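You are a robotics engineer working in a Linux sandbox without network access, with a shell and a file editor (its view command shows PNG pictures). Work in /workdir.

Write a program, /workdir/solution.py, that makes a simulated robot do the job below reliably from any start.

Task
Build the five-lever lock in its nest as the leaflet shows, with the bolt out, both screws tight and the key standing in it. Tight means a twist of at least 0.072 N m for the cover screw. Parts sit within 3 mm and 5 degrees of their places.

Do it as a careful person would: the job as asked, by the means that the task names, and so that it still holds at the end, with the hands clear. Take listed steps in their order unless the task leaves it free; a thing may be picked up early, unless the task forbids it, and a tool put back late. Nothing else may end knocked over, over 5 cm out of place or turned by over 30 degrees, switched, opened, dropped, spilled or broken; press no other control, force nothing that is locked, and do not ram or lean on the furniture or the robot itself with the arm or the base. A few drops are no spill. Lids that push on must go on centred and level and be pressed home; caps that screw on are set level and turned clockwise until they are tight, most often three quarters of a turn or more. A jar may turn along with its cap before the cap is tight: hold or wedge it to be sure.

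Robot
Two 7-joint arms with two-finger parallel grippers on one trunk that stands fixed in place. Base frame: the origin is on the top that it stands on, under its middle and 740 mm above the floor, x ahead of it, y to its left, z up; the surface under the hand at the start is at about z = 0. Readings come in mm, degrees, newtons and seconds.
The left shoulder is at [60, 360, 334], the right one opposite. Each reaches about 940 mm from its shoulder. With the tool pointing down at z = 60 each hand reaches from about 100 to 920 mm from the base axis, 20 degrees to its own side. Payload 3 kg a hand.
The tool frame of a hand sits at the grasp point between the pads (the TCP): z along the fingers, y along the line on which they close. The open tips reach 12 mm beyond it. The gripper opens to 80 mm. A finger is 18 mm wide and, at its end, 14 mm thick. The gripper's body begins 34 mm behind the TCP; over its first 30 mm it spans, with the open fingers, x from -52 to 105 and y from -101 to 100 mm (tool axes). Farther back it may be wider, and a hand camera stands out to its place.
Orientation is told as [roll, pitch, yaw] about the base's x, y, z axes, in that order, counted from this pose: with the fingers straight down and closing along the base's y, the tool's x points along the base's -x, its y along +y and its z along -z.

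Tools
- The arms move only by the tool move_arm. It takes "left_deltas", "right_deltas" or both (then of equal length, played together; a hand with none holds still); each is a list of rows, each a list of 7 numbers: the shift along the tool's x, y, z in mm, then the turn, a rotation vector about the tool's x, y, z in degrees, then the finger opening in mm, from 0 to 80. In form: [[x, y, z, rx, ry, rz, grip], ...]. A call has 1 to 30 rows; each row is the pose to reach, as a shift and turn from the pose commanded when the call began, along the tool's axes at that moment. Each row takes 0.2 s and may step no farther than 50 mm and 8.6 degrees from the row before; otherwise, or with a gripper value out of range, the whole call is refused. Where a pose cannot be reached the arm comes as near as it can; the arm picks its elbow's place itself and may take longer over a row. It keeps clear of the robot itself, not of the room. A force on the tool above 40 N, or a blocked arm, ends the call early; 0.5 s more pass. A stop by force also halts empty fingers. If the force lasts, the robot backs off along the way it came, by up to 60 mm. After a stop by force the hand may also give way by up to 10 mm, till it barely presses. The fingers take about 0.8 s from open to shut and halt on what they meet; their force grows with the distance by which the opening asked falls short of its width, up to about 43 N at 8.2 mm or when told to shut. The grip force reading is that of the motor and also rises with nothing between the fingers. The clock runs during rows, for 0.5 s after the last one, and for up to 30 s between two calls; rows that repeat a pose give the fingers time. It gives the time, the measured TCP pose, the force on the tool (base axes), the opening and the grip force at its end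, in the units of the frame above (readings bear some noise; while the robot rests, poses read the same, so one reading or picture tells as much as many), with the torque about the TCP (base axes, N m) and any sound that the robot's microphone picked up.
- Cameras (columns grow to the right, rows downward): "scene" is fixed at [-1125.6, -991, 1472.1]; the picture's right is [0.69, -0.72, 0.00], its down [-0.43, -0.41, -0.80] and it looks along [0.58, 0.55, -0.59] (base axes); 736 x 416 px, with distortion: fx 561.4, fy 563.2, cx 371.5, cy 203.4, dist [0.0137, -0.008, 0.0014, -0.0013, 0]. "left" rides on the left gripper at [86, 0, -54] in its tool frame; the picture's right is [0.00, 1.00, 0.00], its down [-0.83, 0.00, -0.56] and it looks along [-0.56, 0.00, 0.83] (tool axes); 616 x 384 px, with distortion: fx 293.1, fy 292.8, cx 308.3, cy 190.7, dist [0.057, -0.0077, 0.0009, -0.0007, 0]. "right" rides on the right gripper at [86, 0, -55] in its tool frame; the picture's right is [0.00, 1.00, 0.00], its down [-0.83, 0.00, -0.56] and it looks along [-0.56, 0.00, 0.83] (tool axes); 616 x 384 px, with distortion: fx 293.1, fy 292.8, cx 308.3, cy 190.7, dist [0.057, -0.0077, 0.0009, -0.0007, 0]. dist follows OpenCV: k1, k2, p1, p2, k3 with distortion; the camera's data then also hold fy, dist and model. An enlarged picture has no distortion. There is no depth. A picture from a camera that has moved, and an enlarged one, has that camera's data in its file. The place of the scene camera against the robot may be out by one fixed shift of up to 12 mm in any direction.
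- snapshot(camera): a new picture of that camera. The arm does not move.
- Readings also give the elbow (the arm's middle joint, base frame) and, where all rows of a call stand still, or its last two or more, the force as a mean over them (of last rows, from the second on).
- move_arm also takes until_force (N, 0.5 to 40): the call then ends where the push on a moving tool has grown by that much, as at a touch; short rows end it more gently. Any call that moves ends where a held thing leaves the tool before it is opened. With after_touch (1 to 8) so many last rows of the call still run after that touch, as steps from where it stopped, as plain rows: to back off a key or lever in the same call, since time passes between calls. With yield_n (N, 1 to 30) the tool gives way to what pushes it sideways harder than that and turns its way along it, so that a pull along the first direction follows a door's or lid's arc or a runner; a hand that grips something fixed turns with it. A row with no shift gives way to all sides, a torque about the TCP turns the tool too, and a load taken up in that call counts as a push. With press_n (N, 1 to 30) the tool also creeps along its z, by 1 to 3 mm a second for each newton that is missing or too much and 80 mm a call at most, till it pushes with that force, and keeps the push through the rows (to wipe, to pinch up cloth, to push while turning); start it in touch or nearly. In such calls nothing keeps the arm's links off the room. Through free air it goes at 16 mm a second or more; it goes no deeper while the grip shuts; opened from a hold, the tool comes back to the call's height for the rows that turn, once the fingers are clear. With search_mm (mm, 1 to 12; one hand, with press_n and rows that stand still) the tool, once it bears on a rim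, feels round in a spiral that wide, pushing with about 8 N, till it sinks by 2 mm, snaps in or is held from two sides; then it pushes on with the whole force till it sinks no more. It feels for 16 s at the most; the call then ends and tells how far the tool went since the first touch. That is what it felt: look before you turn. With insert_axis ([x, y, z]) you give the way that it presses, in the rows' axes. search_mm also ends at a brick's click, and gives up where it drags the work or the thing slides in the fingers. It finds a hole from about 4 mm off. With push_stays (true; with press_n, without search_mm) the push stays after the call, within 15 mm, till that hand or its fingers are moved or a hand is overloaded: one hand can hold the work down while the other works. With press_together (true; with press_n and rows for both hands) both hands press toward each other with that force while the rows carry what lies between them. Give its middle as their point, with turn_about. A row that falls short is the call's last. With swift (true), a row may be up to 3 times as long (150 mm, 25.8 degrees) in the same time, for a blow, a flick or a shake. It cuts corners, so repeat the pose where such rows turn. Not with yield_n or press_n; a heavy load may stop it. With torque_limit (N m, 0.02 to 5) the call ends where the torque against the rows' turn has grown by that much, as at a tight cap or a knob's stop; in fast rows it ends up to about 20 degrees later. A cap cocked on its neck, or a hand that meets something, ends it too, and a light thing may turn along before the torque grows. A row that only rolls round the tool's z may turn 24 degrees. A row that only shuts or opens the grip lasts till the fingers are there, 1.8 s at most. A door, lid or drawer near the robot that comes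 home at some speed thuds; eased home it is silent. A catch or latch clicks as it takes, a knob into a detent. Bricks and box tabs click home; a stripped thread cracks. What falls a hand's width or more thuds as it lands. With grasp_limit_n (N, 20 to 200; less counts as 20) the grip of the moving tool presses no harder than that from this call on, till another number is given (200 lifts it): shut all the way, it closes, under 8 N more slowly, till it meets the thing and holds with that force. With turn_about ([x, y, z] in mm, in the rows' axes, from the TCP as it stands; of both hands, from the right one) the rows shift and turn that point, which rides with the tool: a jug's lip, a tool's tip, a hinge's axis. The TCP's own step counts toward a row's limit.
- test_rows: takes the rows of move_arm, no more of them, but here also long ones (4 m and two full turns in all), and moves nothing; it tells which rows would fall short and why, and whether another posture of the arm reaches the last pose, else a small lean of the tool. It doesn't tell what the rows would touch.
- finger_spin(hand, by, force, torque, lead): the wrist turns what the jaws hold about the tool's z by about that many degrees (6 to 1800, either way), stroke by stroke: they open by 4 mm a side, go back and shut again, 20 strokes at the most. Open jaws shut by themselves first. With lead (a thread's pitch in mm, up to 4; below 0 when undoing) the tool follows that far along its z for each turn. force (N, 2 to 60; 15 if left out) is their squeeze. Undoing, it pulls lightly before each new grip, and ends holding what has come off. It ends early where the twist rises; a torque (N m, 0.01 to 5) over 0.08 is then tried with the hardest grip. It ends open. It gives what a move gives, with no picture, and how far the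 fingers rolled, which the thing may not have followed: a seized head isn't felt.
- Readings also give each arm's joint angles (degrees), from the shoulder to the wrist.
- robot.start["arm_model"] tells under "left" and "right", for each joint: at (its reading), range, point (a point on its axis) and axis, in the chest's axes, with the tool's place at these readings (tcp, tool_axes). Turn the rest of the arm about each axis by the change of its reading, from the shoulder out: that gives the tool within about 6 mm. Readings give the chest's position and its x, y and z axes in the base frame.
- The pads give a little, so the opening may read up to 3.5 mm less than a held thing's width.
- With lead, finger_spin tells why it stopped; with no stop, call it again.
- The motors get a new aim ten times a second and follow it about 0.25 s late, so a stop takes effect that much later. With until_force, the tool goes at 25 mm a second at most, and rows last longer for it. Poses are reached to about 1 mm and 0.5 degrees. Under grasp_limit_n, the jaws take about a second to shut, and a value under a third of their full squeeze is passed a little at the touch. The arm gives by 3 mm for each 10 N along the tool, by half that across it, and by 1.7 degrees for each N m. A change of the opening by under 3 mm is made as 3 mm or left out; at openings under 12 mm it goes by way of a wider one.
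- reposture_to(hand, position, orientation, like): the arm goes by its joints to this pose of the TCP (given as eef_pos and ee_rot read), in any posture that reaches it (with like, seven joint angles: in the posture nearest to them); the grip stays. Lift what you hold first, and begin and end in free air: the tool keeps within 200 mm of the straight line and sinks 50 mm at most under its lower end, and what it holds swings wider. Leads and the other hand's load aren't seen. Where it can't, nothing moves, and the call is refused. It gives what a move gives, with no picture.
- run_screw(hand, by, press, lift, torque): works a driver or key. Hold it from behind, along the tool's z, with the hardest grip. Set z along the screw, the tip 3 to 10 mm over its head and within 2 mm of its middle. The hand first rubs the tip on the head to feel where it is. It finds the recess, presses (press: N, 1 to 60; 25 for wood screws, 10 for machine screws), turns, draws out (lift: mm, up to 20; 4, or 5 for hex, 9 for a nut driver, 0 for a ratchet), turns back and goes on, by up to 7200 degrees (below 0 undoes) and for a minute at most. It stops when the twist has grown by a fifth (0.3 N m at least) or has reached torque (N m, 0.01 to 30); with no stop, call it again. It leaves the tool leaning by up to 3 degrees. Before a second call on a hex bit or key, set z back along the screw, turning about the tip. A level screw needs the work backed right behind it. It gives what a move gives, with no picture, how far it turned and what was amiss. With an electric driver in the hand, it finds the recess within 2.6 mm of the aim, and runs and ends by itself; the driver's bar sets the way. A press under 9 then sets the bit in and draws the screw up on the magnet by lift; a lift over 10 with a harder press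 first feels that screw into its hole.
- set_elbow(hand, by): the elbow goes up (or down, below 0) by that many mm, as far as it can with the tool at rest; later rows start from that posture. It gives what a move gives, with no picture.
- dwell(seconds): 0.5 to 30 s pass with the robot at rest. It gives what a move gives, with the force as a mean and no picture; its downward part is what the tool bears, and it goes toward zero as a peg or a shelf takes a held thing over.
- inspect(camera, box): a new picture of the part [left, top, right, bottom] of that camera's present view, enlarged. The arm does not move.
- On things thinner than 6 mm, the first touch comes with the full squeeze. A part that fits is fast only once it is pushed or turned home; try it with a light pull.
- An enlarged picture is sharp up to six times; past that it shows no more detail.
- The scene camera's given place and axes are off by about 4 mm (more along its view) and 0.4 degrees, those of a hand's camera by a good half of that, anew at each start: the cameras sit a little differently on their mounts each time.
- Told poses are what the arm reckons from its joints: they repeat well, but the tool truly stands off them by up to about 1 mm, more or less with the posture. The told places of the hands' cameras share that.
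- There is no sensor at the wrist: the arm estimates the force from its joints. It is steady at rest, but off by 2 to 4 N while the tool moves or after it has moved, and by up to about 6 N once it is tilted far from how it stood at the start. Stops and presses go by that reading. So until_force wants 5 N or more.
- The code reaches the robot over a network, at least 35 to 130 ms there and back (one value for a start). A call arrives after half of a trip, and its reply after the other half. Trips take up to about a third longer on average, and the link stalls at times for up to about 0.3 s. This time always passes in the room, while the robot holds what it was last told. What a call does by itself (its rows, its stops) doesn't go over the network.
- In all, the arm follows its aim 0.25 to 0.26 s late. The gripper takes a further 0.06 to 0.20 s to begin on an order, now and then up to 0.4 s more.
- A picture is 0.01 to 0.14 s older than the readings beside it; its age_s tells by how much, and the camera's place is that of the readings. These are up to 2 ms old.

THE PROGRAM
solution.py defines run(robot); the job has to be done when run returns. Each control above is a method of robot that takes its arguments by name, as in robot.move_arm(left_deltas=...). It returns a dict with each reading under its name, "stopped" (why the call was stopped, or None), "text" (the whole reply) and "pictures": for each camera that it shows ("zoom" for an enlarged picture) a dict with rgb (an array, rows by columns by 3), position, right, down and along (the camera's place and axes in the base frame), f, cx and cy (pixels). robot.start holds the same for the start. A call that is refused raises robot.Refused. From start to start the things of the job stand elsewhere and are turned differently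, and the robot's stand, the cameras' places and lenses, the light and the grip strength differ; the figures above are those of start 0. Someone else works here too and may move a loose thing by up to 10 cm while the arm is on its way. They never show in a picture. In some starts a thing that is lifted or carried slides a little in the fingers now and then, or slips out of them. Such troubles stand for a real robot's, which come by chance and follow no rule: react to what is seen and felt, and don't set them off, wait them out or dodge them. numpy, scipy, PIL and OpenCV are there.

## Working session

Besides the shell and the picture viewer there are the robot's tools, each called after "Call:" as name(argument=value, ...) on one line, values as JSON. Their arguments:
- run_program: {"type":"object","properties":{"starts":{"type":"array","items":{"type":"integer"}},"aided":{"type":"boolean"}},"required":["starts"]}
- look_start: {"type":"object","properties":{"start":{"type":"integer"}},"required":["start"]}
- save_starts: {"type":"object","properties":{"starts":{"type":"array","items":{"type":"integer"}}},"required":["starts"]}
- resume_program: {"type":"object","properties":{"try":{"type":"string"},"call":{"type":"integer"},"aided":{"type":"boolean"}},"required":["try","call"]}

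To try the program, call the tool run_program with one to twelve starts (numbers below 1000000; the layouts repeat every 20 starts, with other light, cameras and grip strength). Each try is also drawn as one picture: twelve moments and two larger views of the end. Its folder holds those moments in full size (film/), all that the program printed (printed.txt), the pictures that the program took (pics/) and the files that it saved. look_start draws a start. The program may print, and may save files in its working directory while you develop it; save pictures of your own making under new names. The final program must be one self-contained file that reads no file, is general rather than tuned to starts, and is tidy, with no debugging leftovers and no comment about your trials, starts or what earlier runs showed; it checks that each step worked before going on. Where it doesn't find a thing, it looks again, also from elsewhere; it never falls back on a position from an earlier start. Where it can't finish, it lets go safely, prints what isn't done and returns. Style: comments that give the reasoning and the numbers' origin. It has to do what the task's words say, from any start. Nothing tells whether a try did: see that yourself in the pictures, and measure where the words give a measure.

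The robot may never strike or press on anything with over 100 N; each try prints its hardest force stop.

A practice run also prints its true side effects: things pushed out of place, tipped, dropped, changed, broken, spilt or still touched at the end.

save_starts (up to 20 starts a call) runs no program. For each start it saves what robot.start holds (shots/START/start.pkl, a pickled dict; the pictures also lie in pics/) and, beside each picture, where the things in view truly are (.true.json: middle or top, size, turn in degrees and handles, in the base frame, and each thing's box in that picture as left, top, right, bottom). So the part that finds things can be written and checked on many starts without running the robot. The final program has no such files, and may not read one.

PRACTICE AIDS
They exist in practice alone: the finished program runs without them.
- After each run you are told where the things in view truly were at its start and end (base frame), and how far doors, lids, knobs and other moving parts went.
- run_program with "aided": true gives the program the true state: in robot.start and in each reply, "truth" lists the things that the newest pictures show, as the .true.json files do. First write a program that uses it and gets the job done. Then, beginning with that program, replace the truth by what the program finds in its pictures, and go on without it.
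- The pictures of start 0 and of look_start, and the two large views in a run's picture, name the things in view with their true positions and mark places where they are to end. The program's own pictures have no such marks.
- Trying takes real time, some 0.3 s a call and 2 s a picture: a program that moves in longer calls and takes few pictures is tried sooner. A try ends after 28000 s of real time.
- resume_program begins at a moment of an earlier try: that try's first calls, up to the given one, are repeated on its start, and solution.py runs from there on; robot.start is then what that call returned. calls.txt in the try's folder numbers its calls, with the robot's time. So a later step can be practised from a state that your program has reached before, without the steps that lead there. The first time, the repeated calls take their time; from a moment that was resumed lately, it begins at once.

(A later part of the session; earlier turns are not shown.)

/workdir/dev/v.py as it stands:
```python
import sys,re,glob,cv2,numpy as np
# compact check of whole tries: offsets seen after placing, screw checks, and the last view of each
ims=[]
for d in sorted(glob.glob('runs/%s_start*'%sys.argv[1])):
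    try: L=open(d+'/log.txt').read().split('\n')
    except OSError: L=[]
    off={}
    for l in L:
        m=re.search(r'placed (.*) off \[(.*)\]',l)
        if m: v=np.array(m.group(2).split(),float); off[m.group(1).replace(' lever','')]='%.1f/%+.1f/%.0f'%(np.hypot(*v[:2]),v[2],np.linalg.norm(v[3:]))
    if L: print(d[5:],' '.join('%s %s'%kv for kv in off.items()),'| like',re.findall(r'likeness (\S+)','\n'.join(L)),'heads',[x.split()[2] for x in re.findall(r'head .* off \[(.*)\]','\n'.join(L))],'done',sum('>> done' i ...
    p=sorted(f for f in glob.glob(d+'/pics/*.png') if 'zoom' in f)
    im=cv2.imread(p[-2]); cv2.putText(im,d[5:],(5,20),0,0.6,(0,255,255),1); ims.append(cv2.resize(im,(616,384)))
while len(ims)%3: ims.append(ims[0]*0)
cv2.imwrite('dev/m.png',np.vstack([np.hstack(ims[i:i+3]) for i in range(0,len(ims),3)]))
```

View /workdir/dev/m.png

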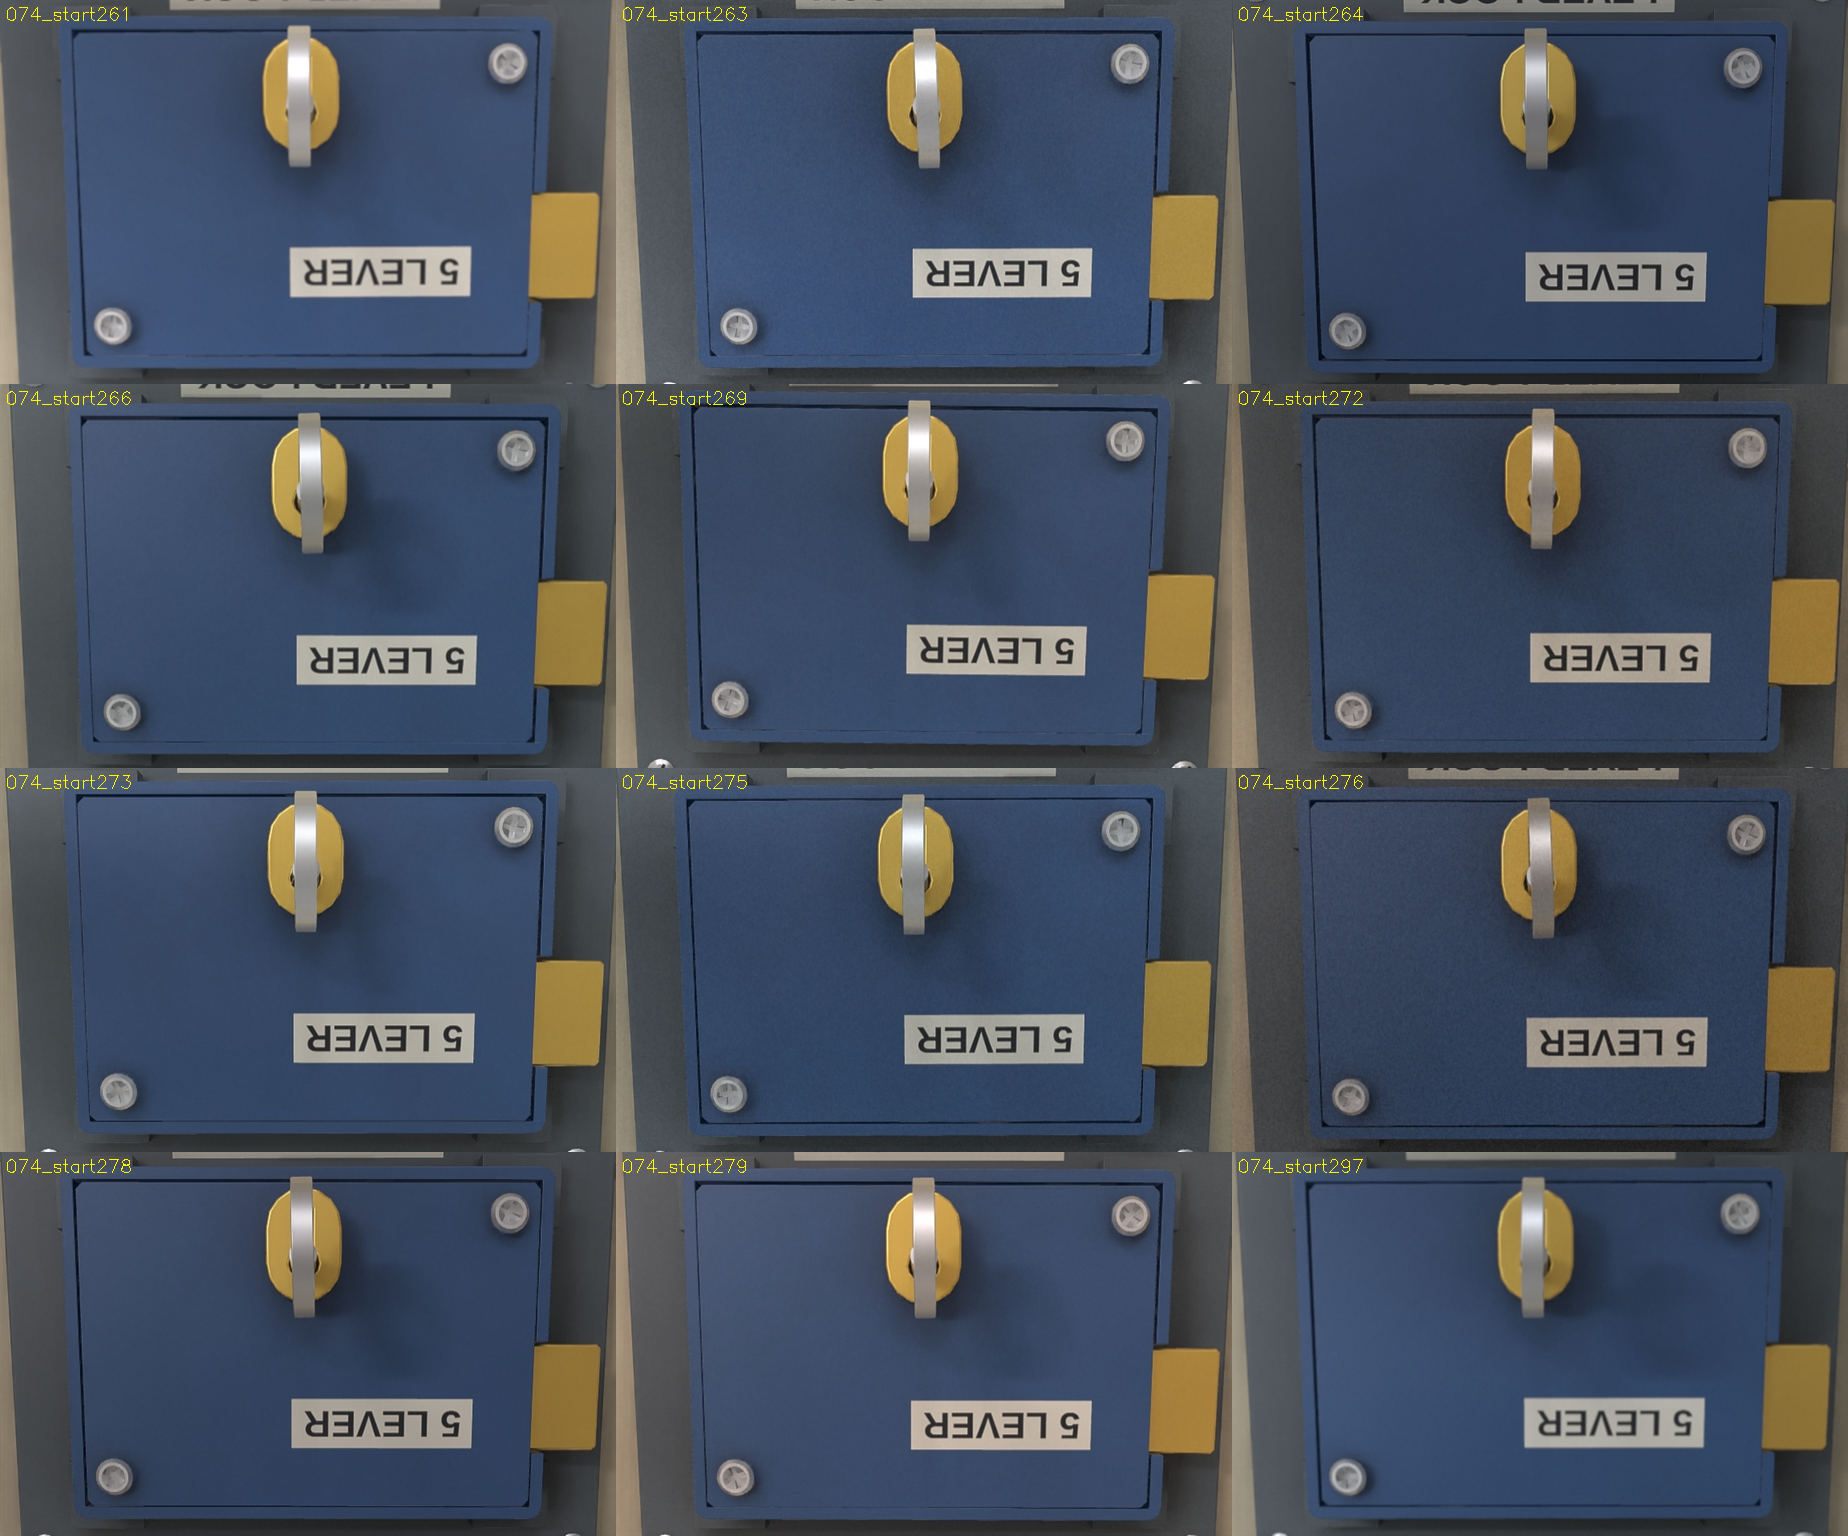

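Call:
run_program(starts=[260,262,265,267,268,270,271,274])

```text
start 260: the program ran to its end; ended at 773 s after 523 calls; force stops 0; side effects: none; picture: runs/075_start260/film.png
truly, at the start (base frame, mm): deadbolt middle [79.0, -112.0, 9.0], turned 110.0 degrees; red-dot lever middle [260.0, 298.0, 13.0], turned 2.0 degrees; green-dot lever middle [260.0, 467.0, 13.0], turned -3.0 degrees; white-dot lever middle [260.0, 241.0, 13.0], turned 1.0 degrees; blue-dot lever middle [260.0, 413.0, 13.0], turned -1.0 degrees; black-dot lever middle [260.0, 354.0, 13.0], turned 3.0 degrees; keyhole curtain middle [261.0, -14.0, 9.0], turned -76.0 degrees; lock cover middle [215.0, -94.0, 7.0], turned -11.0 degrees; lever key middle [216.0, -273.0, 41.0], turned -90.0 degrees; leaflet middle [476.0, 389.0, 133.0], turned -94.0 degrees; stock carton middle [600.0, -340.0, 45.0], turned -95.0 degrees; yellow screwdriver middle [362.0, -107.0, 15.0], turned -83.0 degrees
truly, at the end (base frame, mm): deadbolt middle [265.0, 114.0, 20.0], turned -90.0 degrees; lock cover middle [253.0, 98.0, 37.0], turned -90.0 degrees; lever key middle [234.0, 97.0, 49.0], turned -90.0 degrees; lock case middle [253.0, 98.0, 20.0], turned -90.0 degrees; yellow screwdriver middle [362.0, -107.0, 15.0], turned -83.0 degrees; leaflet middle [476.0, 389.0, 133.0], turned -94.0 degrees; white box front wall middle [303.0, -825.0, 2.0], turned to -0.0 degrees (shut 90.0, open 0.0); white box wall top middle [303.0, -795.0, 2.0], turned to -0.0 degrees (shut 90.0, open 0.0); white box inner wall middle [303.0, -766.0, 2.0], turned to -0.0 degrees (shut 90.0, open 0.0); white box left front ear middle [416.0, -826.0, 2.0], turned to -0.0 degrees (shut 90.0, open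 0.0); white box middle [303.0, -923.0, 2.0], turned -180.0 degrees; white box left side middle [416.0, -923.0, 2.0], turned to -0.0 degrees (shut 90.0, open 0.0); leaflet middle [587.0, -980.0, 133.0], turned -90.0 degrees
truly, parts that move: white box front wall turns from 90 (shut) to 0 (open) degrees: -0 at the start, -0 to -0 on the way, -0 at the end; white box wall top turns from 90 (shut) to 0 (open) degrees: -0 at the start, -0 to -0 on the way, -0 at the end; white box inner wall turns from 90 (shut) to 0 (open) degrees: -0 at the start, -0 to -0 on the way, -0 at the end; white box left front ear turns from 90 (shut) to 0 (open) degrees: -0 at the start, -0 to -0 on the way, -0 at the end; white box left side turns from 90 (shut) to 0 (open) degrees: -0 at the start, -0 to -0 on the way, -0 at the end
done: put in the bolt
done: put in the red lever
done: put in the green lever
the white lever slipped out of the fingers
done: put in the white lever
done: put in the blue lever
done: put in the black lever
done: put in the curtain
done: put in the cover
the fingers did not shut on the first screw
done: put in the first screw
done: put in the second screw
done: tighten the first screw
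done: tighten the second screw
done: put in the key
done: check the bolt

start 262: the program ran to its end; ended at 775 s after 558 calls; force stops 0; side effects: none; picture: runs/075_start262/film.png
truly, at the start (base frame, mm): deadbolt middle [373.0, -437.0, 9.0], turned -35.0 degrees; red-dot lever middle [310.0, 248.0, 13.0], turned 2.0 degrees; green-dot lever middle [310.0, 417.0, 13.0], turned -3.0 degrees; white-dot lever middle [310.0, 191.0, 13.0], turned 1.0 degrees; blue-dot lever middle [310.0, 363.0, 13.0], turned -1.0 degrees; black-dot lever middle [310.0, 304.0, 13.0], turned 3.0 degrees; keyhole curtain middle [220.0, 99.0, 9.0], turned 173.0 degrees; lock cover middle [297.0, -149.0, 7.0], turned -42.0 degrees; lever key middle [266.0, -323.0, 41.0], turned -90.0 degrees; leaflet middle [581.0, 299.0, 133.0], turned -98.0 degrees; yellow screwdriver middle [483.0, -167.0, 15.0], turned -53.0 degrees; lock case middle [303.0, 48.0, 20.0], turned -90.0 degrees; stock carton middle [650.0, -390.0, 45.0], turned -95.0 degrees
truly, at the end (base frame, mm): deadbolt middle [315.0, 63.0, 20.0], turned -90.0 degrees; lock cover middle [303.0, 48.0, 37.0], turned -90.0 degrees; lock case middle [303.0, 48.0, 20.0], turned -90.0 degrees; yellow screwdriver middle [483.0, -167.0, 15.0], turned -53.0 degrees; leaflet middle [581.0, 299.0, 133.0], turned -98.0 degrees; white box inner wall middle [353.0, -816.0, 2.0], turned to -0.0 degrees (shut 90.0, open 0.0); white box wall top middle [353.0, -845.0, 2.0], turned to -0.0 degrees (shut 90.0, open 0.0); white box front wall middle [353.0, -875.0, 2.0], turned to -0.0 degrees (shut 90.0, open 0.0); white box right front ear middle [240.0, -876.0, 2.0], turned to -0.0 degrees (shut 90.0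, open 0.0); steel stool middle [200.0, 100.0, -415.0], turned 110.0 degrees; white box left front ear middle [466.0, -876.0, 2.0], turned to -0.0 degrees (shut 90.0, open 0.0)
truly, parts that move: white box inner wall turns from 90 (shut) to 0 (open) degrees: -0 at the start, -0 to -0 on the way, -0 at the end; white box wall top turns from 90 (shut) to 0 (open) degrees: -0 at the start, -0 to -0 on the way, -0 at the end; white box front wall turns from 90 (shut) to 0 (open) degrees: -0 at the start, -0 to -0 on the way, -0 at the end; white box left front ear turns from 90 (shut) to 0 (open) degrees: -0 at the start, -0 to -0 on the way, -0 at the end; white box right front ear turns from 90 (shut) to 0 (open) degrees: -0 at the start, -0 to -0 on the way, -0 at the end
the bolt needs another grasp
done: put in the bolt
done: put in the red lever
done: put in the green lever
done: put in the white lever
done: put in the blue lever
done: put in the black lever
done: put in the curtain
the cover slipped out of the fingers
done: put in the cover
done: put in the first screw
done: put in the second screw
done: tighten the first screw
done: tighten the second screw
done: put in the key
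done: check the bolt

start 265: the program ran to its end; ended at 722 s after 516 calls; force stops 0; side effects: none; picture: runs/075_start265/film.png
truly, at the start (base frame, mm): deadbolt middle [126.0, -65.0, 9.0], turned -125.0 degrees; red-dot lever middle [310.0, 198.0, 13.0], turned 2.0 degrees; green-dot lever middle [310.0, 367.0, 13.0], turned -3.0 degrees; white-dot lever middle [310.0, 141.0, 13.0], turned 1.0 degrees; blue-dot lever middle [310.0, 313.0, 13.0], turned -1.0 degrees; black-dot lever middle [310.0, 254.0, 13.0], turned 3.0 degrees; keyhole curtain middle [167.0, 40.0, 9.0], turned -86.0 degrees; lock cover middle [157.0, -224.0, 7.0], turned 116.0 degrees; lever key middle [266.0, -373.0, 41.0], turned -90.0 degrees; cover screw middle [410.0, -23.0, 4.0], turned -56.0 degrees; leaflet middle [594.0, 219.0, 133.0], turned -87.0 degrees; yellow screwdriver middle [558.0, -124.0, 15.0], turned -103.0 degrees; stock carton middle [650.0, -440.0, 45.0], turned -95.0 degrees; lock case middle [303.0, -2.0, 20.0], turned -90.0 degrees
truly, at the end (base frame, mm): deadbolt middle [316.0, 13.0, 20.0], turned -90.0 degrees; lock cover middle [304.0, -3.0, 37.0], turned -90.0 degrees; lever key middle [284.0, -4.0, 49.0], turned -88.0 degrees; cover screw middle [334.0, -49.0, 28.0], turned -9.0 degrees; lock case middle [303.0, -2.0, 20.0], turned -90.0 degrees; yellow screwdriver middle [558.0, -124.0, 15.0], turned -103.0 degrees; leaflet middle [594.0, 219.0, 133.0], turned -87.0 degrees; white box inner wall middle [353.0, -866.0, 2.0], turned to -0.0 degrees (shut 90.0, open 0.0); white box wall top middle [353.0, -895.0, 2.0], turned to -0.0 degrees (shut 90.0, open 0.0); brass padlock middle [303.0, -718.0, 9.0], turned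 -82.0 degrees; white box front wall middle [353.0, -925.0, 2.0], turned to -0.0 degrees (shut 90.0, open 0.0); key packet middle [413.0, -725.0, 9.0], turned -96.0 degrees
truly, parts that move: white box inner wall turns from 90 (shut) to 0 (open) degrees: -0 at the start, -0 to -0 on the way, -0 at the end; white box wall top turns from 90 (shut) to 0 (open) degrees: -0 at the start, -0 to -0 on the way, -0 at the end; white box front wall turns from 90 (shut) to 0 (open) degrees: -0 at the start, -0 to -0 on the way, -0 at the end
the bolt is not where it was
done: put in the bolt
done: put in the red lever
done: put in the green lever
done: put in the white lever
done: put in the blue lever
done: put in the black lever
done: put in the curtain
done: put in the cover
done: put in the first screw
done: put in the second screw
done: tighten the first screw
done: tighten the second screw
done: put in the key
done: check the bolt

start 267: the program ran to its end; ended at 1034 s after 758 calls; force stops 0; side effects: none; picture: runs/075_start267/film.png
truly, at the start (base frame, mm): deadbolt middle [225.0, -330.0, 9.0], turned -83.0 degrees; red-dot lever middle [310.0, 348.0, 13.0], turned 2.0 degrees; green-dot lever middle [310.0, 518.0, 13.0], turned -3.0 degrees; white-dot lever middle [310.0, 291.0, 13.0], turned 1.0 degrees; blue-dot lever middle [310.0, 463.0, 13.0], turned -1.0 degrees; black-dot lever middle [310.0, 404.0, 13.0], turned 3.0 degrees; keyhole curtain middle [430.0, 46.0, 9.0], turned -55.0 degrees; lock cover middle [167.0, -102.0, 7.0], turned -93.0 degrees; lever key middle [266.0, -223.0, 41.0], turned -90.0 degrees; cover screw middle [291.0, -11.0, 4.0], turned -58.0 degrees; cover screw middle [406.0, -89.0, 4.0],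 turned 145.0 degrees; leaflet middle [604.0, 352.0, 133.0], turned -83.0 degrees; yellow screwdriver middle [514.0, 9.0, 15.0], turned -71.0 degrees; stock carton middle [650.0, -290.0, 45.0], turned -95.0 degrees
truly, at the end (base frame, mm): deadbolt middle [315.0, 163.0, 20.0], turned -91.0 degrees; lock cover middle [303.0, 148.0, 37.0], turned -90.0 degrees; lever key middle [284.0, 147.0, 49.0], turned -90.0 degrees; cover screw middle [334.0, 101.0, 28.0], turned -50.0 degrees; cover screw middle [272.0, 195.0, 28.0], turned 163.0 degrees; lock case middle [303.0, 148.0, 20.0], turned -90.0 degrees; yellow screwdriver middle [514.0, 9.0, 15.0], turned -71.0 degrees; leaflet middle [604.0, 352.0, 133.0], turned -83.0 degrees
the bolt does not look seated
done: put in the bolt
done: put in the red lever
done: put in the green lever
done: put in the white lever
done: put in the blue lever
done: put in the black lever
done: put in the curtain
done: put in the cover
the first screw does not go into its place
done: put in the first screw
done: put in the second screw
done: tighten the first screw
done: tighten the second screw
done: put in the key
done: check the bolt

start 268: the program ran to its end; ended at 718 s after 518 calls; force stops 0; side effects: none; picture: runs/075_start268/film.png
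truly, at the start (base frame, mm): deadbolt middle [146.0, 143.0, 9.0], turned -97.0 degrees; red-dot lever middle [310.0, 298.0, 13.0], turned 2.0 degrees; green-dot lever middle [310.0, 467.0, 13.0], turned -3.0 degrees; white-dot lever middle [310.0, 241.0, 13.0], turned 1.0 degrees; blue-dot lever middle [310.0, 413.0, 13.0], turned -1.0 degrees; black-dot lever middle [310.0, 354.0, 13.0], turned 3.0 degrees; keyhole curtain middle [149.0, -211.0, 9.0], turned 133.0 degrees; lock cover middle [363.0, -160.0, 7.0], turned -90.0 degrees; lever key middle [266.0, -273.0, 41.0], turned -90.0 degrees; cover screw middle [367.0, -241.0, 3.0], turned -23.0 degrees; cover screw middle [312.0, -150.0, 4.0], turned -59.0 degrees; yellow screwdriver middle [531.0, -87.0, 15.0], turned -78.0 degrees; leaflet middle [522.0, 310.0, 133.0], turned -75.0 degrees; lock case middle [303.0, 98.0, 20.0], turned -90.0 degrees; stock carton middle [650.0, -340.0, 45.0], turned -95.0 degrees
truly, at the end (base frame, mm): deadbolt middle [315.0, 113.0, 20.0], turned -91.0 degrees; lock cover middle [303.0, 98.0, 37.0], turned -91.0 degrees; lever key middle [284.0, 97.0, 49.0], turned -90.0 degrees; cover screw middle [272.0, 145.0, 28.0], turned -20.0 degrees; cover screw middle [334.0, 51.0, 28.0], turned -67.0 degrees; lock case middle [303.0, 98.0, 20.0], turned -90.0 degrees; leaflet middle [522.0, 310.0, 133.0], turned -75.0 degrees; yellow screwdriver middle [531.0, -87.0, 15.0], turned -78.0 degrees; steel stool middle [200.0, 150.0, -415.0], turned 110.0 degrees
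done: put in the bolt
done: put in the red lever
done: put in the green lever
done: put in the white lever
done: put in the blue lever
done: put in the black lever
done: put in the curtain
done: put in the cover
done: put in the first screw
done: put in the second screw
done: tighten the first screw
done: tighten the second screw
done: put in the key
done: check the bolt

start 270: the program ran to its end; ended at 831 s after 551 calls; force stops 0; side effects: none; picture: runs/075_start270/film.png
truly, at the start (base frame, mm): deadbolt middle [75.0, -178.0, 9.0], turned 107.0 degrees; red-dot lever middle [310.0, 198.0, 13.0], turned 2.0 degrees; green-dot lever middle [310.0, 367.0, 13.0], turned -3.0 degrees; white-dot lever middle [314.0, 140.0, 13.0], turned 4.0 degrees; blue-dot lever middle [310.0, 313.0, 13.0], turned -1.0 degrees; black-dot lever middle [316.0, 254.0, 13.0], turned 2.0 degrees; keyhole curtain middle [164.0, 49.0, 9.0], turned -102.0 degrees; lock cover middle [346.0, -204.0, 7.0], turned -86.0 degrees; lever key middle [266.0, -373.0, 41.0], turned -90.0 degrees; leaflet middle [533.0, 289.0, 133.0], turned -85.0 degrees; yellow screwdriver middle [470.0, -127.0, 15.0], turned -114.0 degrees; stock carton middle [650.0, -440.0, 45.0], turned -95.0 degrees
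truly, at the end (base frame, mm): deadbolt middle [315.0, 13.0, 20.0], turned -90.0 degrees; lock cover middle [303.0, -2.0, 37.0], turned -90.0 degrees; lever key middle [284.0, -3.0, 49.0], turned -89.0 degrees; lock case middle [303.0, -2.0, 20.0], turned -90.0 degrees; yellow screwdriver middle [470.0, -127.0, 15.0], turned -114.0 degrees; leaflet middle [533.0, 289.0, 133.0], turned -85.0 degrees; white box inner wall middle [353.0, -866.0, 2.0], turned to -0.0 degrees (shut 90.0, open 0.0); white box wall top middle [353.0, -895.0, 2.0], turned to -0.0 degrees (shut 90.0, open 0.0); brass padlock middle [303.0, -718.0, 9.0], turned -82.0 degrees; white box front wall middle [353.0, -925.0, 2.0], turned to -0.0 degrees (shut 90.0, open 0.0); key packet middle [413.0, -725.0, 9.0], turned -96.0 degrees
truly, parts that move: white box right front ear turns from 90 (shut) to 0 (open) degrees: -0 at the start, -0 to -0 on the way, -0 at the end; white box inner wall turns from 90 (shut) to 0 (open) degrees: -0 at the start, -0 to -0 on the way, -0 at the end; white box wall top turns from 90 (shut) to 0 (open) degrees: -0 at the start, -0 to -0 on the way, -0 at the end; white box front wall turns from 90 (shut) to 0 (open) degrees: -0 at the start, -0 to -0 on the way, -0 at the end
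the bolt is not where it was
done: put in the bolt
done: put in the red lever
done: put in the green lever
done: put in the white lever
done: put in the blue lever
done: put in the black lever
done: put in the curtain
done: put in the cover
done: put in the first screw
done: put in the second screw
done: tighten the first screw
done: tighten the second screw
done: put in the key
done: check the bolt

start 271: the program ran to its end; ended at 733 s after 533 calls; force stops 0; side effects: none; picture: runs/075_start271/film.png
truly, at the start (base frame, mm): deadbolt middle [173.0, -182.0, 9.0], turned 173.0 degrees; red-dot lever middle [310.0, 248.0, 13.0], turned 2.0 degrees; green-dot lever middle [310.0, 417.0, 13.0], turned -3.0 degrees; white-dot lever middle [310.0, 191.0, 13.0], turned 1.0 degrees; blue-dot lever middle [310.0, 363.0, 13.0], turned -1.0 degrees; black-dot lever middle [310.0, 304.0, 13.0], turned 3.0 degrees; keyhole curtain middle [366.0, -167.0, 9.0], turned -171.0 degrees; lock cover middle [439.0, -315.0, 7.0], turned 174.0 degrees; lever key middle [266.0, -323.0, 41.0], turned -90.0 degrees; cover screw middle [294.0, -141.0, 3.0], turned -40.0 degrees; cover screw middle [157.0, -101.0, 4.0], turned -144.0 degrees; leaflet middle [489.0, 193.0, 133.0], turned -83.0 degrees; yellow screwdriver middle [456.0, -150.0, 15.0], turned -99.0 degrees; stock carton middle [650.0, -390.0, 45.0], turned -95.0 degrees
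truly, at the end (base frame, mm): deadbolt middle [316.0, 63.0, 20.0], turned -90.0 degrees; lock cover middle [304.0, 48.0, 37.0], turned -90.0 degrees; lever key middle [284.0, 47.0, 49.0], turned -89.0 degrees; lock case middle [303.0, 48.0, 20.0], turned -90.0 degrees; leaflet middle [489.0, 193.0, 133.0], turned -83.0 degrees; yellow screwdriver middle [456.0, -150.0, 15.0], turned -99.0 degrees; white box inner wall middle [353.0, -816.0, 2.0], turned to -0.0 degrees (shut 90.0, open 0.0); white box wall top middle [353.0, -845.0, 2.0], turned to -0.0 degrees (shut 90.0, open 0.0); white box front wall middle [353.0, -875.0, 2.0], turned to -0.0 degrees (shut 90.0, open 0.0); white box right front ear middle [240.0, -876.0, 2.0], turned to -0.0 degrees (shut 90.0, open 0.0); white box left front ear middle [466.0, -876.0, 2.0], turned to -0.0 degrees (shut 90.0, open 0.0)
truly, parts that move: white box inner wall turns from 90 (shut) to 0 (open) degrees: -0 at the start, -0 to -0 on the way, -0 at the end; white box front wall turns from 90 (shut) to 0 (open) degrees: -0 at the start, -0 to -0 on the way, -0 at the end; white box wall top turns from 90 (shut) to 0 (open) degrees: -0 at the start, -0 to -0 on the way, -0 at the end; white box right front ear turns from 90 (shut) to 0 (open) degrees: -0 at the start, -0 to -0 on the way, -0 at the end; white box left front ear turns from 90 (shut) to 0 (open) degrees: -0 at the start, -0 to -0 on the way, -0 at the end
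done: put in the bolt
done: put in the red lever
done: put in the green lever
done: put in the white lever
done: put in the blue lever
done: put in the black lever
done: put in the curtain
done: put in the cover
done: put in the first screw
done: put in the second screw
done: tighten the first screw
done: tighten the second screw
done: put in the key
done: check the bolt

start 274: the program ran to its end; ended at 727 s after 501 calls; force stops 0; side effects: none; picture: runs/075_start274/film.png
truly, at the start (base frame, mm): deadbolt middle [152.0, -236.0, 9.0], turned 119.0 degrees; red-dot lever middle [310.0, 248.0, 13.0], turned 2.0 degrees; green-dot lever middle [310.0, 417.0, 13.0], turned -3.0 degrees; white-dot lever middle [304.0, 190.0, 13.0], turned -3.0 degrees; blue-dot lever middle [310.0, 363.0, 13.0], turned -1.0 degrees; black-dot lever middle [310.0, 304.0, 13.0], turned 3.0 degrees; keyhole curtain middle [362.0, -413.0, 9.0], turned -5.0 degrees; lock cover middle [386.0, -277.0, 7.0], turned -92.0 degrees; lever key middle [266.0, -323.0, 41.0], turned -90.0 degrees; leaflet middle [597.0, 225.0, 133.0], turned -85.0 degrees; stock carton middle [650.0, -390.0, 45.0], turned -95.0 degrees; lock case middle [303.0, 48.0, 20.0], turned -90.0 degrees; yellow screwdriver middle [527.0, -146.0, 15.0], turned -99.0 degrees
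truly, at the end (base frame, mm): deadbolt middle [316.0, 63.0, 20.0], turned -90.0 degrees; lock cover middle [303.0, 48.0, 37.0], turned -90.0 degrees; lever key middle [284.0, 47.0, 49.0], turned -89.0 degrees; lock case middle [303.0, 48.0, 20.0], turned -90.0 degrees; yellow screwdriver middle [527.0, -146.0, 15.0], turned -99.0 degrees; leaflet middle [597.0, 225.0, 133.0], turned -85.0 degrees; white box inner wall middle [353.0, -816.0, 2.0], turned to -0.0 degrees (shut 90.0, open 0.0); white box wall top middle [353.0, -845.0, 2.0], turned to -0.0 degrees (shut 90.0, open 0.0); white box front wall middle [353.0, -875.0, 2.0], turned to -0.0 degrees (shut 90.0, open 0.0); white box right front ear middle [240.0, -876.0, 2.0], turned to -0.0 degrees (shut 90.0, open 0.0); white box left front ear middle [466.0, -876.0, 2.0], turned to -0.0 degrees (shut 90.0, open 0.0)
truly, parts that move: white box inner wall turns from 90 (shut) to 0 (open) degrees: -0 at the start, -0 to -0 on the way, -0 at the end; white box front wall turns from 90 (shut) to 0 (open) degrees: -0 at the start, -0 to -0 on the way, -0 at the end; white box right front ear turns from 90 (shut) to 0 (open) degrees: -0 at the start, -0 to -0 on the way, -0 at the end; white box wall top turns from 90 (shut) to 0 (open) degrees: -0 at the start, -0 to -0 on the way, -0 at the end; white box left front ear turns from 90 (shut) to 0 (open) degrees: -0 at the start, -0 to -0 on the way, -0 at the end
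done: put in the bolt
done: put in the red lever
done: put in the green lever
done: put in the white lever
done: put in the blue lever
done: put in the black lever
done: put in the curtain
done: put in the cover
done: put in the first screw
done: put in the second screw
done: tighten the first screw
done: tighten the second screw
done: put in the key
done: check the bolt
```

View /workdir/start0/pics/000_scene.png

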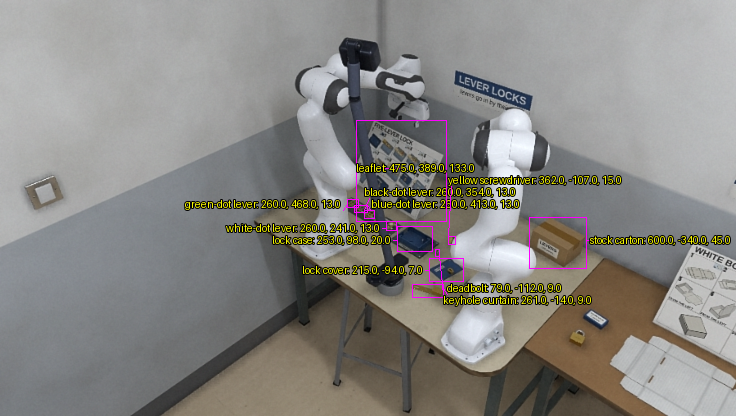

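```bash
cd /workdir && python3 dev/v.py 075 && cmp solution.py dev/final_v2.py && echo same && sed -n 1,45p solution.py && grep -n "def tighten" -A75 solution.py
```

```text
same
"""Build the five-lever lock in its nest, in the leaflet's order.

The steps are: bolt (thrown out), the red, green, white, blue and black levers, curtain, cover, two
screws, key.  Each part is found by fitting an edge model to pictures of the hand cameras, is measured
again in the fingers, and is looked at once more in its place.  Whatever slips, is moved or lies out
of reach is searched for, and shifted till it can be grasped.  The leaflet asks for no tool, and the
fingers alone give the screws more than the twist that is asked, so the screwdriver stays where it is.

Lengths are in mm, angles in degrees, forces in N.  Costs are pure numbers that only rank choices;
a difference of 1 is a mild preference.
"""

import collections
import contextlib
import copy
import dataclasses
import functools
import heapq
import itertools
import math

import cv2
import numpy as np
from scipy.ndimage import gaussian_filter1d
from scipy.spatial.transform import Rotation


# ----------------------------------------------------------------------------------------------
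# Poses, as 4 x 4 matrices
# ----------------------------------------------------------------------------------------------

def frame(place=(0, 0, 0), axes=None):
    T = np.eye(4)
    T[:3, 3] = place
    if axes is not None:
        T[:3, :3] = axes
    return T


def shift(x=0.0, y=0.0, z=0.0):
    return frame((x, y, z))


def turn(rx=0.0, ry=0.0, rz=0.0):
    return frame(axes=Rotation.from_rotvec([rx, ry, rz], degrees=True).as_matrix())
2498:    def tighten(self, screw):
2499-        """Turn a standing screw home with the fingers.
2500-
2501-        The pads slip on the head at about 0.006 N m for each N of grip, and the grip is 21 N or more.  So a
2502-        seated head that stays put under them bears well over the 0.072 N m that is asked.
2503-        """
2504-        hand, start, swing = self.turning_hand(screw)
2505-        above = raised(start, 35)
2506-        self.travel(hand, above, 18)
2507-        height, view = self.head_view(hand, screw, above)
2508-        start = frame(apply(screw.pose, (0, 0, ON_HEAD - height)), start[:3, :3])
2509-        stalls = 0
2510-        while stalls < 4:
2511-            # M5 has a pitch of 0.8 mm.  A few degrees too many do no harm, since the pads then just slip.
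2512-            start = self.strokes(hand, start, swing, math.ceil(np.clip(height / 0.8 * 360 + 150, 1, 1400) / swing))
2513-            before, (height, view) = height, self.head_view(hand, screw, above)
2514-            if height < 1.2:
2515-                # The test: had the head followed a turn of 45 degrees, its cross would look quite different.
2516-                first = self.recess(view, screw)
2517-                self.strokes(hand, start, 45, 1, testing=True)
2518-                height, view = self.head_view(hand, screw, above)
2519-                cross = first[12:-12, 12:-12]
2520-                likeness = cv2.matchTemplate(self.recess(view, screw), cross, cv2.TM_CCOEFF_NORMED).max()
2521-                if likeness > 0.9:
2522-                    return
2523-            stalls += height > before - 0.5
2524-        raise Trouble('the %s does not go in' % screw.name)
2525-
2526-    @staticmethod
2527-    def strokes(hand, start, swing, count, testing=False):
2528-        """Shut on a head, turn clockwise, open and turn back, so many times; return the start, centred on the head."""
2529-        grip, limit = (0, 28) if testing else (3.5, 200)  # the opening that is asked for, and the squeeze's limit
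2530-        hand.settle(raised(start, 8), 1)
2531-        hand.settle(start, 0.5)
2532-        centre, n = hand.aim, math.ceil(swing / 23.9)  # a row that only rolls may turn by 24 degrees
2533-        offset = start @ inv(centre)
2534-        for _ in range(count):
2535-            turned = [centre @ turn(rz=swing * i / n) @ shift(z=0.4 * i / n) for i in range(n + 1)]
2536-            done = hand.play(turned, grip, grasp_limit_n=limit)
2537-            if not done or not 5.5 < hand.gap < 10.5:  # the head is 9.2 mm wide, and the pads give by up to 3.5
2538-                raise Trouble('the fingers lost the head of the screw')
2539-            # A head that is gripped off centre pulls the tool aside, by twice that much after half a turn.
2540-            pull = shift(*0.4 * (hand.pose - turned[-1])[:2, 3])
2541-            hand.aim, centre = turned[-1], pull @ centre
2542-            hand.play([hand.aim] + [pull @ T for T in turned[::-1]], 16)
2543-        return offset @ centre
2544-
2545-    @staticmethod
2546-    def recess(view, screw):
2547-        """The top of the head as seen from straight above, 10 px a mm."""
2548-        x, y = np.mgrid[-4.2:4.21:0.1, -4.2:4.21:0.1]
2549-        return view.colours(view.project(apply(screw.pose, (0, 0, 4.2)) + np.dstack([x, y, 0 * x]))).mean(2)
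2550-
2551-    # -- all of it
2552-
2553-    def run(self):
2554-        self.survey()
2555-        while self.todo:
2556-            task, part = self.todo[0]
2557-            if task == 'check':
2558-                self.last_look()
2559-            else:
2560-                self.build_in(part, task)
2561-            self.done.add(part)
2562-            if part is self.cover:  # from here on, case and cover are seen as one, and nothing under the cover
2563-                self.case.shape, self.bolt.shape = SHUT_CASE, BOLT_HEAD
2564-                for thing in (*self.levers, self.curtain, self.cover):
2565-                    self.room.things.remove(thing)
2566-            print('done: %s the %s' % (task, part.name))
2567-            self.todo.pop(0)
2568-
2569-    def last_look(self):
2570-        """From well above, so that the hands end clear, check that the bolt is still out."""
2571-        for hand in self.hands:
2572-            self.unwind(hand)
2573-        hand = self.vantage(self.case.middle(), 230)
```

View /workdir/runs/075_start262/film.png

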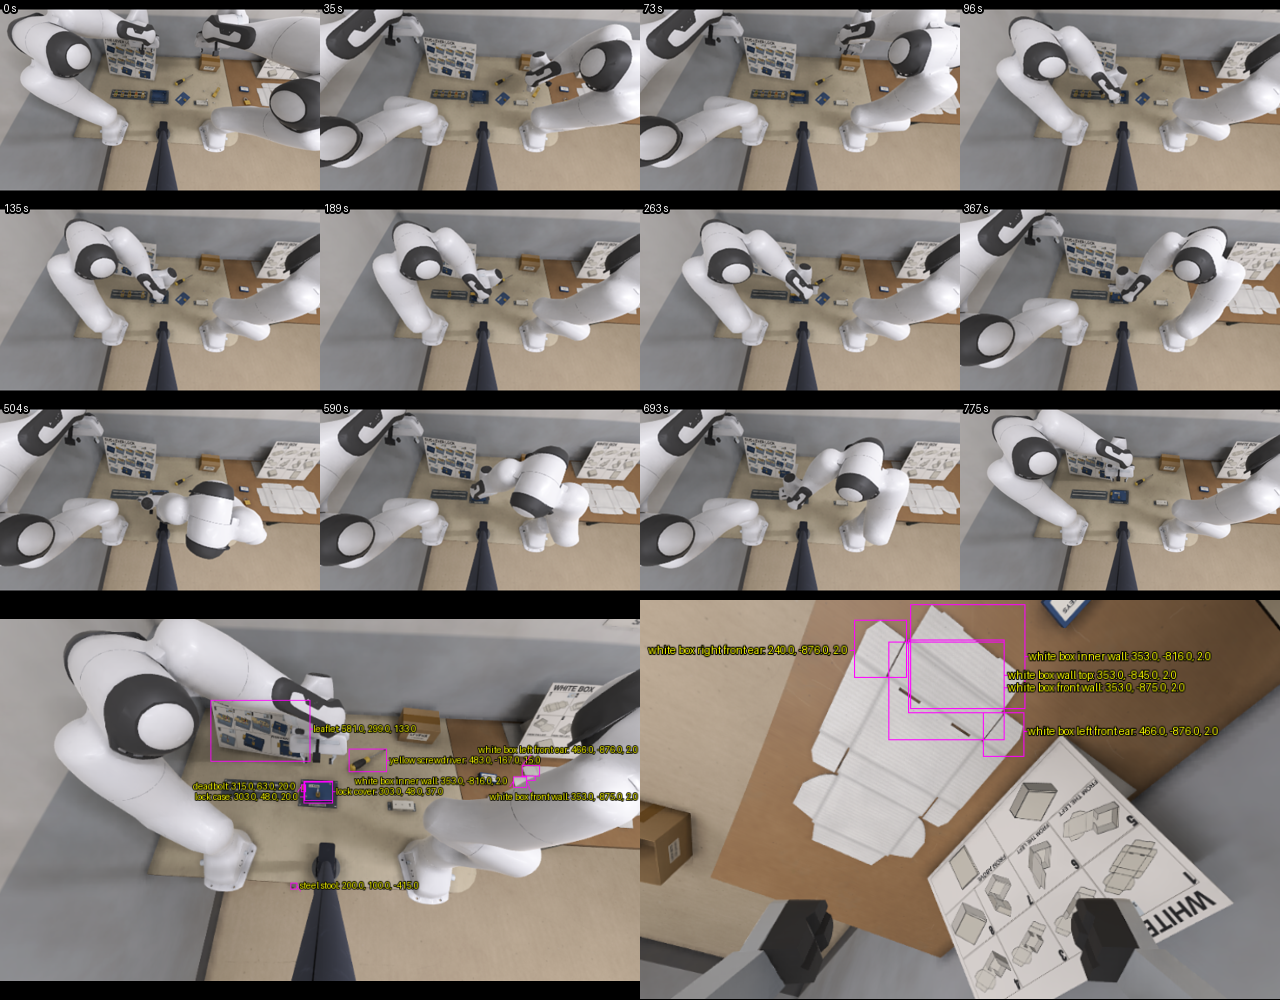

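View /workdir/dev/m.png

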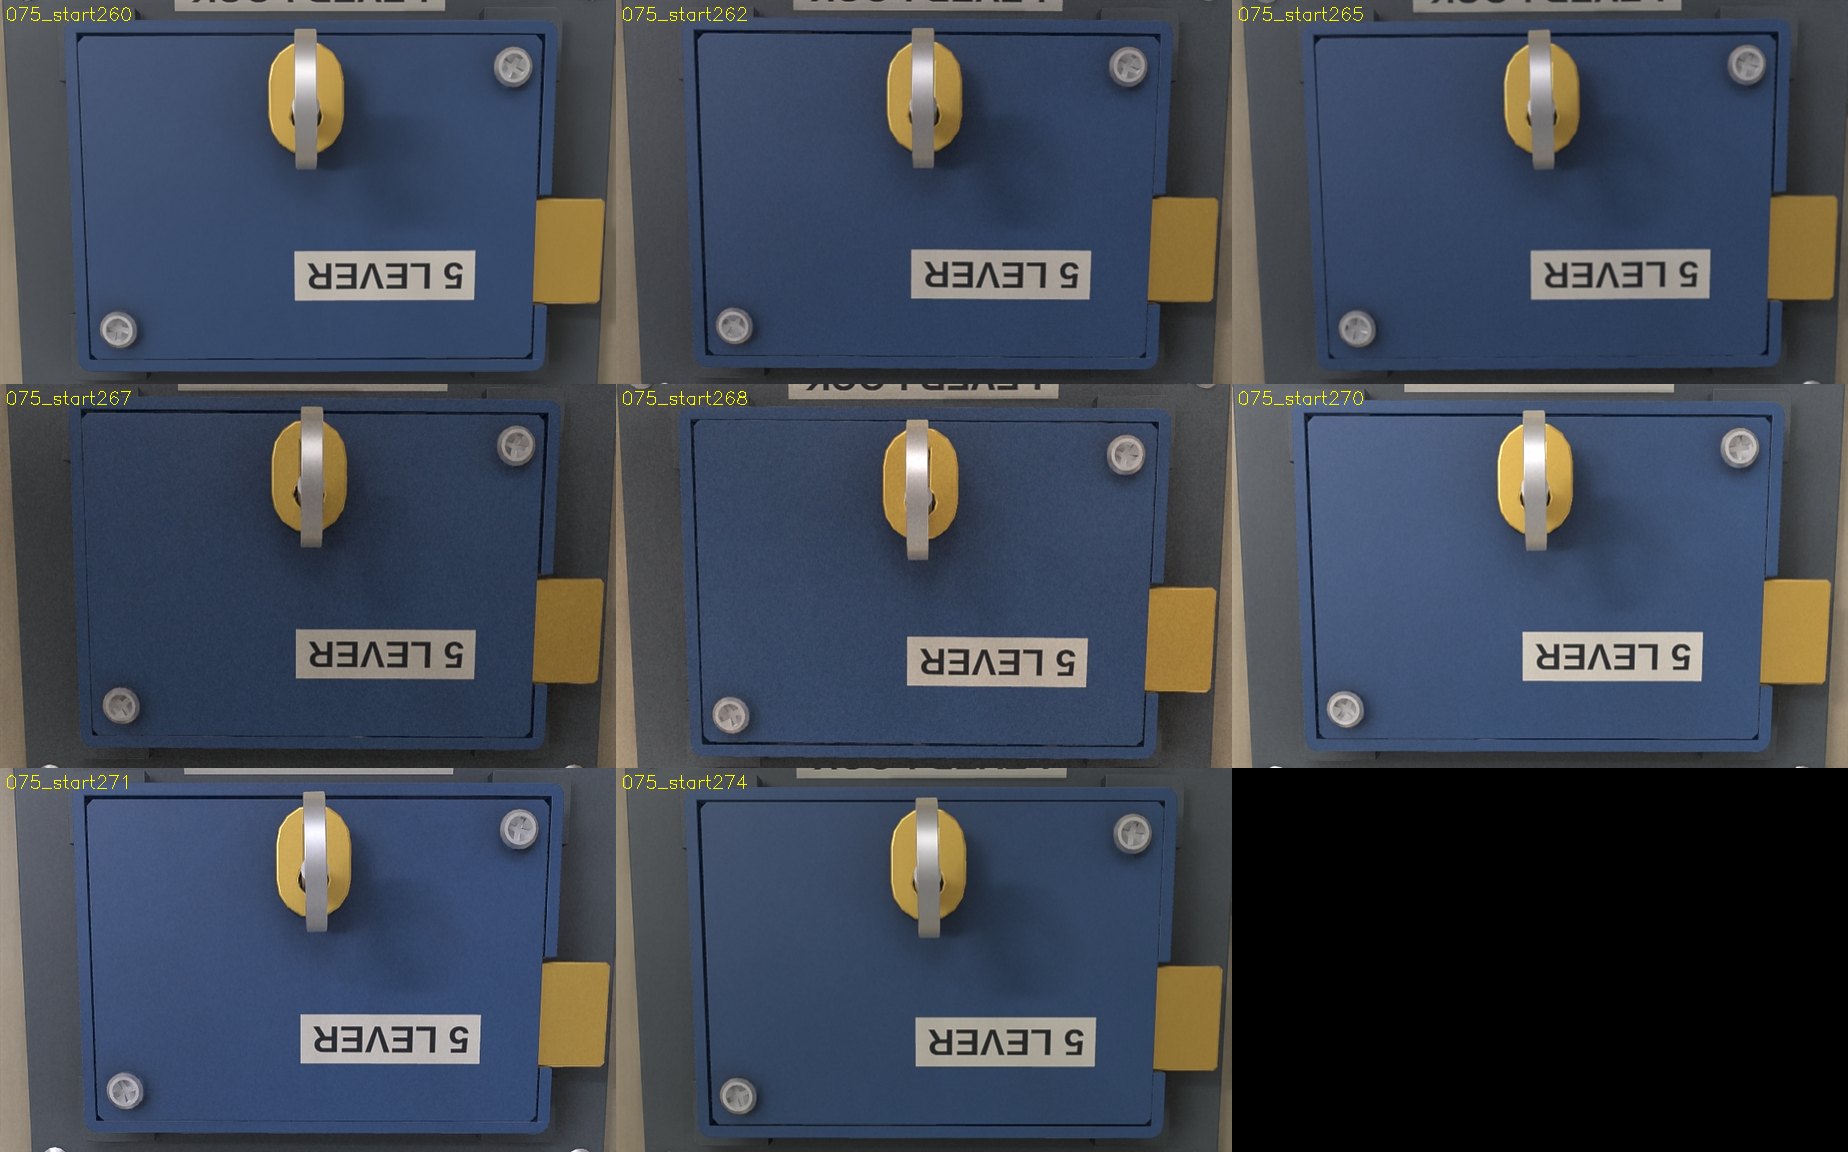

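```bash
cd /workdir && for d in runs/074_start* runs/075_start*; do echo "${d#runs/}: done=$(grep -c '^done' $d/printed.txt) | $(grep -v '^done' $d/printed.txt | tr '\n' ';')"; done; cmp solution.py dev/final_v2.py && python3 -m py_compile solution.py && echo final-ok; grep -nE "open\(|truth|imwrite|pickle" solution.py | head
```

```text
074_start261: done=14 | the first screw does not look seated;the key is not where it was;
074_start263: done=14 | the cover is not where it was;the cover slipped out of the fingers;the first screw slipped out of the fingers;the key does not go into its place;
074_start264: done=14 | the cover slipped out of the fingers;
074_start266: done=14 | the cover slipped out of the fingers;the first screw slipped out of the fingers;
074_start269: done=14 | the first screw is not where it was;the first screw does not look seated;
074_start272: done=14 | the key is not where it was;
074_start273: done=14 | the cover does not look seated;
074_start275: done=14 | the first screw is not where it was;the key is not where it was;
074_start276: done=14 | the first screw lies another way round;
074_start278: done=14 | the bolt slipped out of the fingers;
074_start279: done=14 | 
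074_start297: done=14 | the second screw lies another way round;
075_start260: done=14 | the white lever slipped out of the fingers;the fingers did not shut on the first screw;
075_start262: done=14 | the bolt needs another grasp;the cover slipped out of the fingers;
075_start265: done=14 | the bolt is not where it was;
075_start267: done=14 | the bolt does not look seated;the first screw does not go into its place;
075_start268: done=14 | 
075_start270: done=14 | the bolt is not where it was;
075_start271: done=14 | 
075_start274: done=14 | 
final-ok
```

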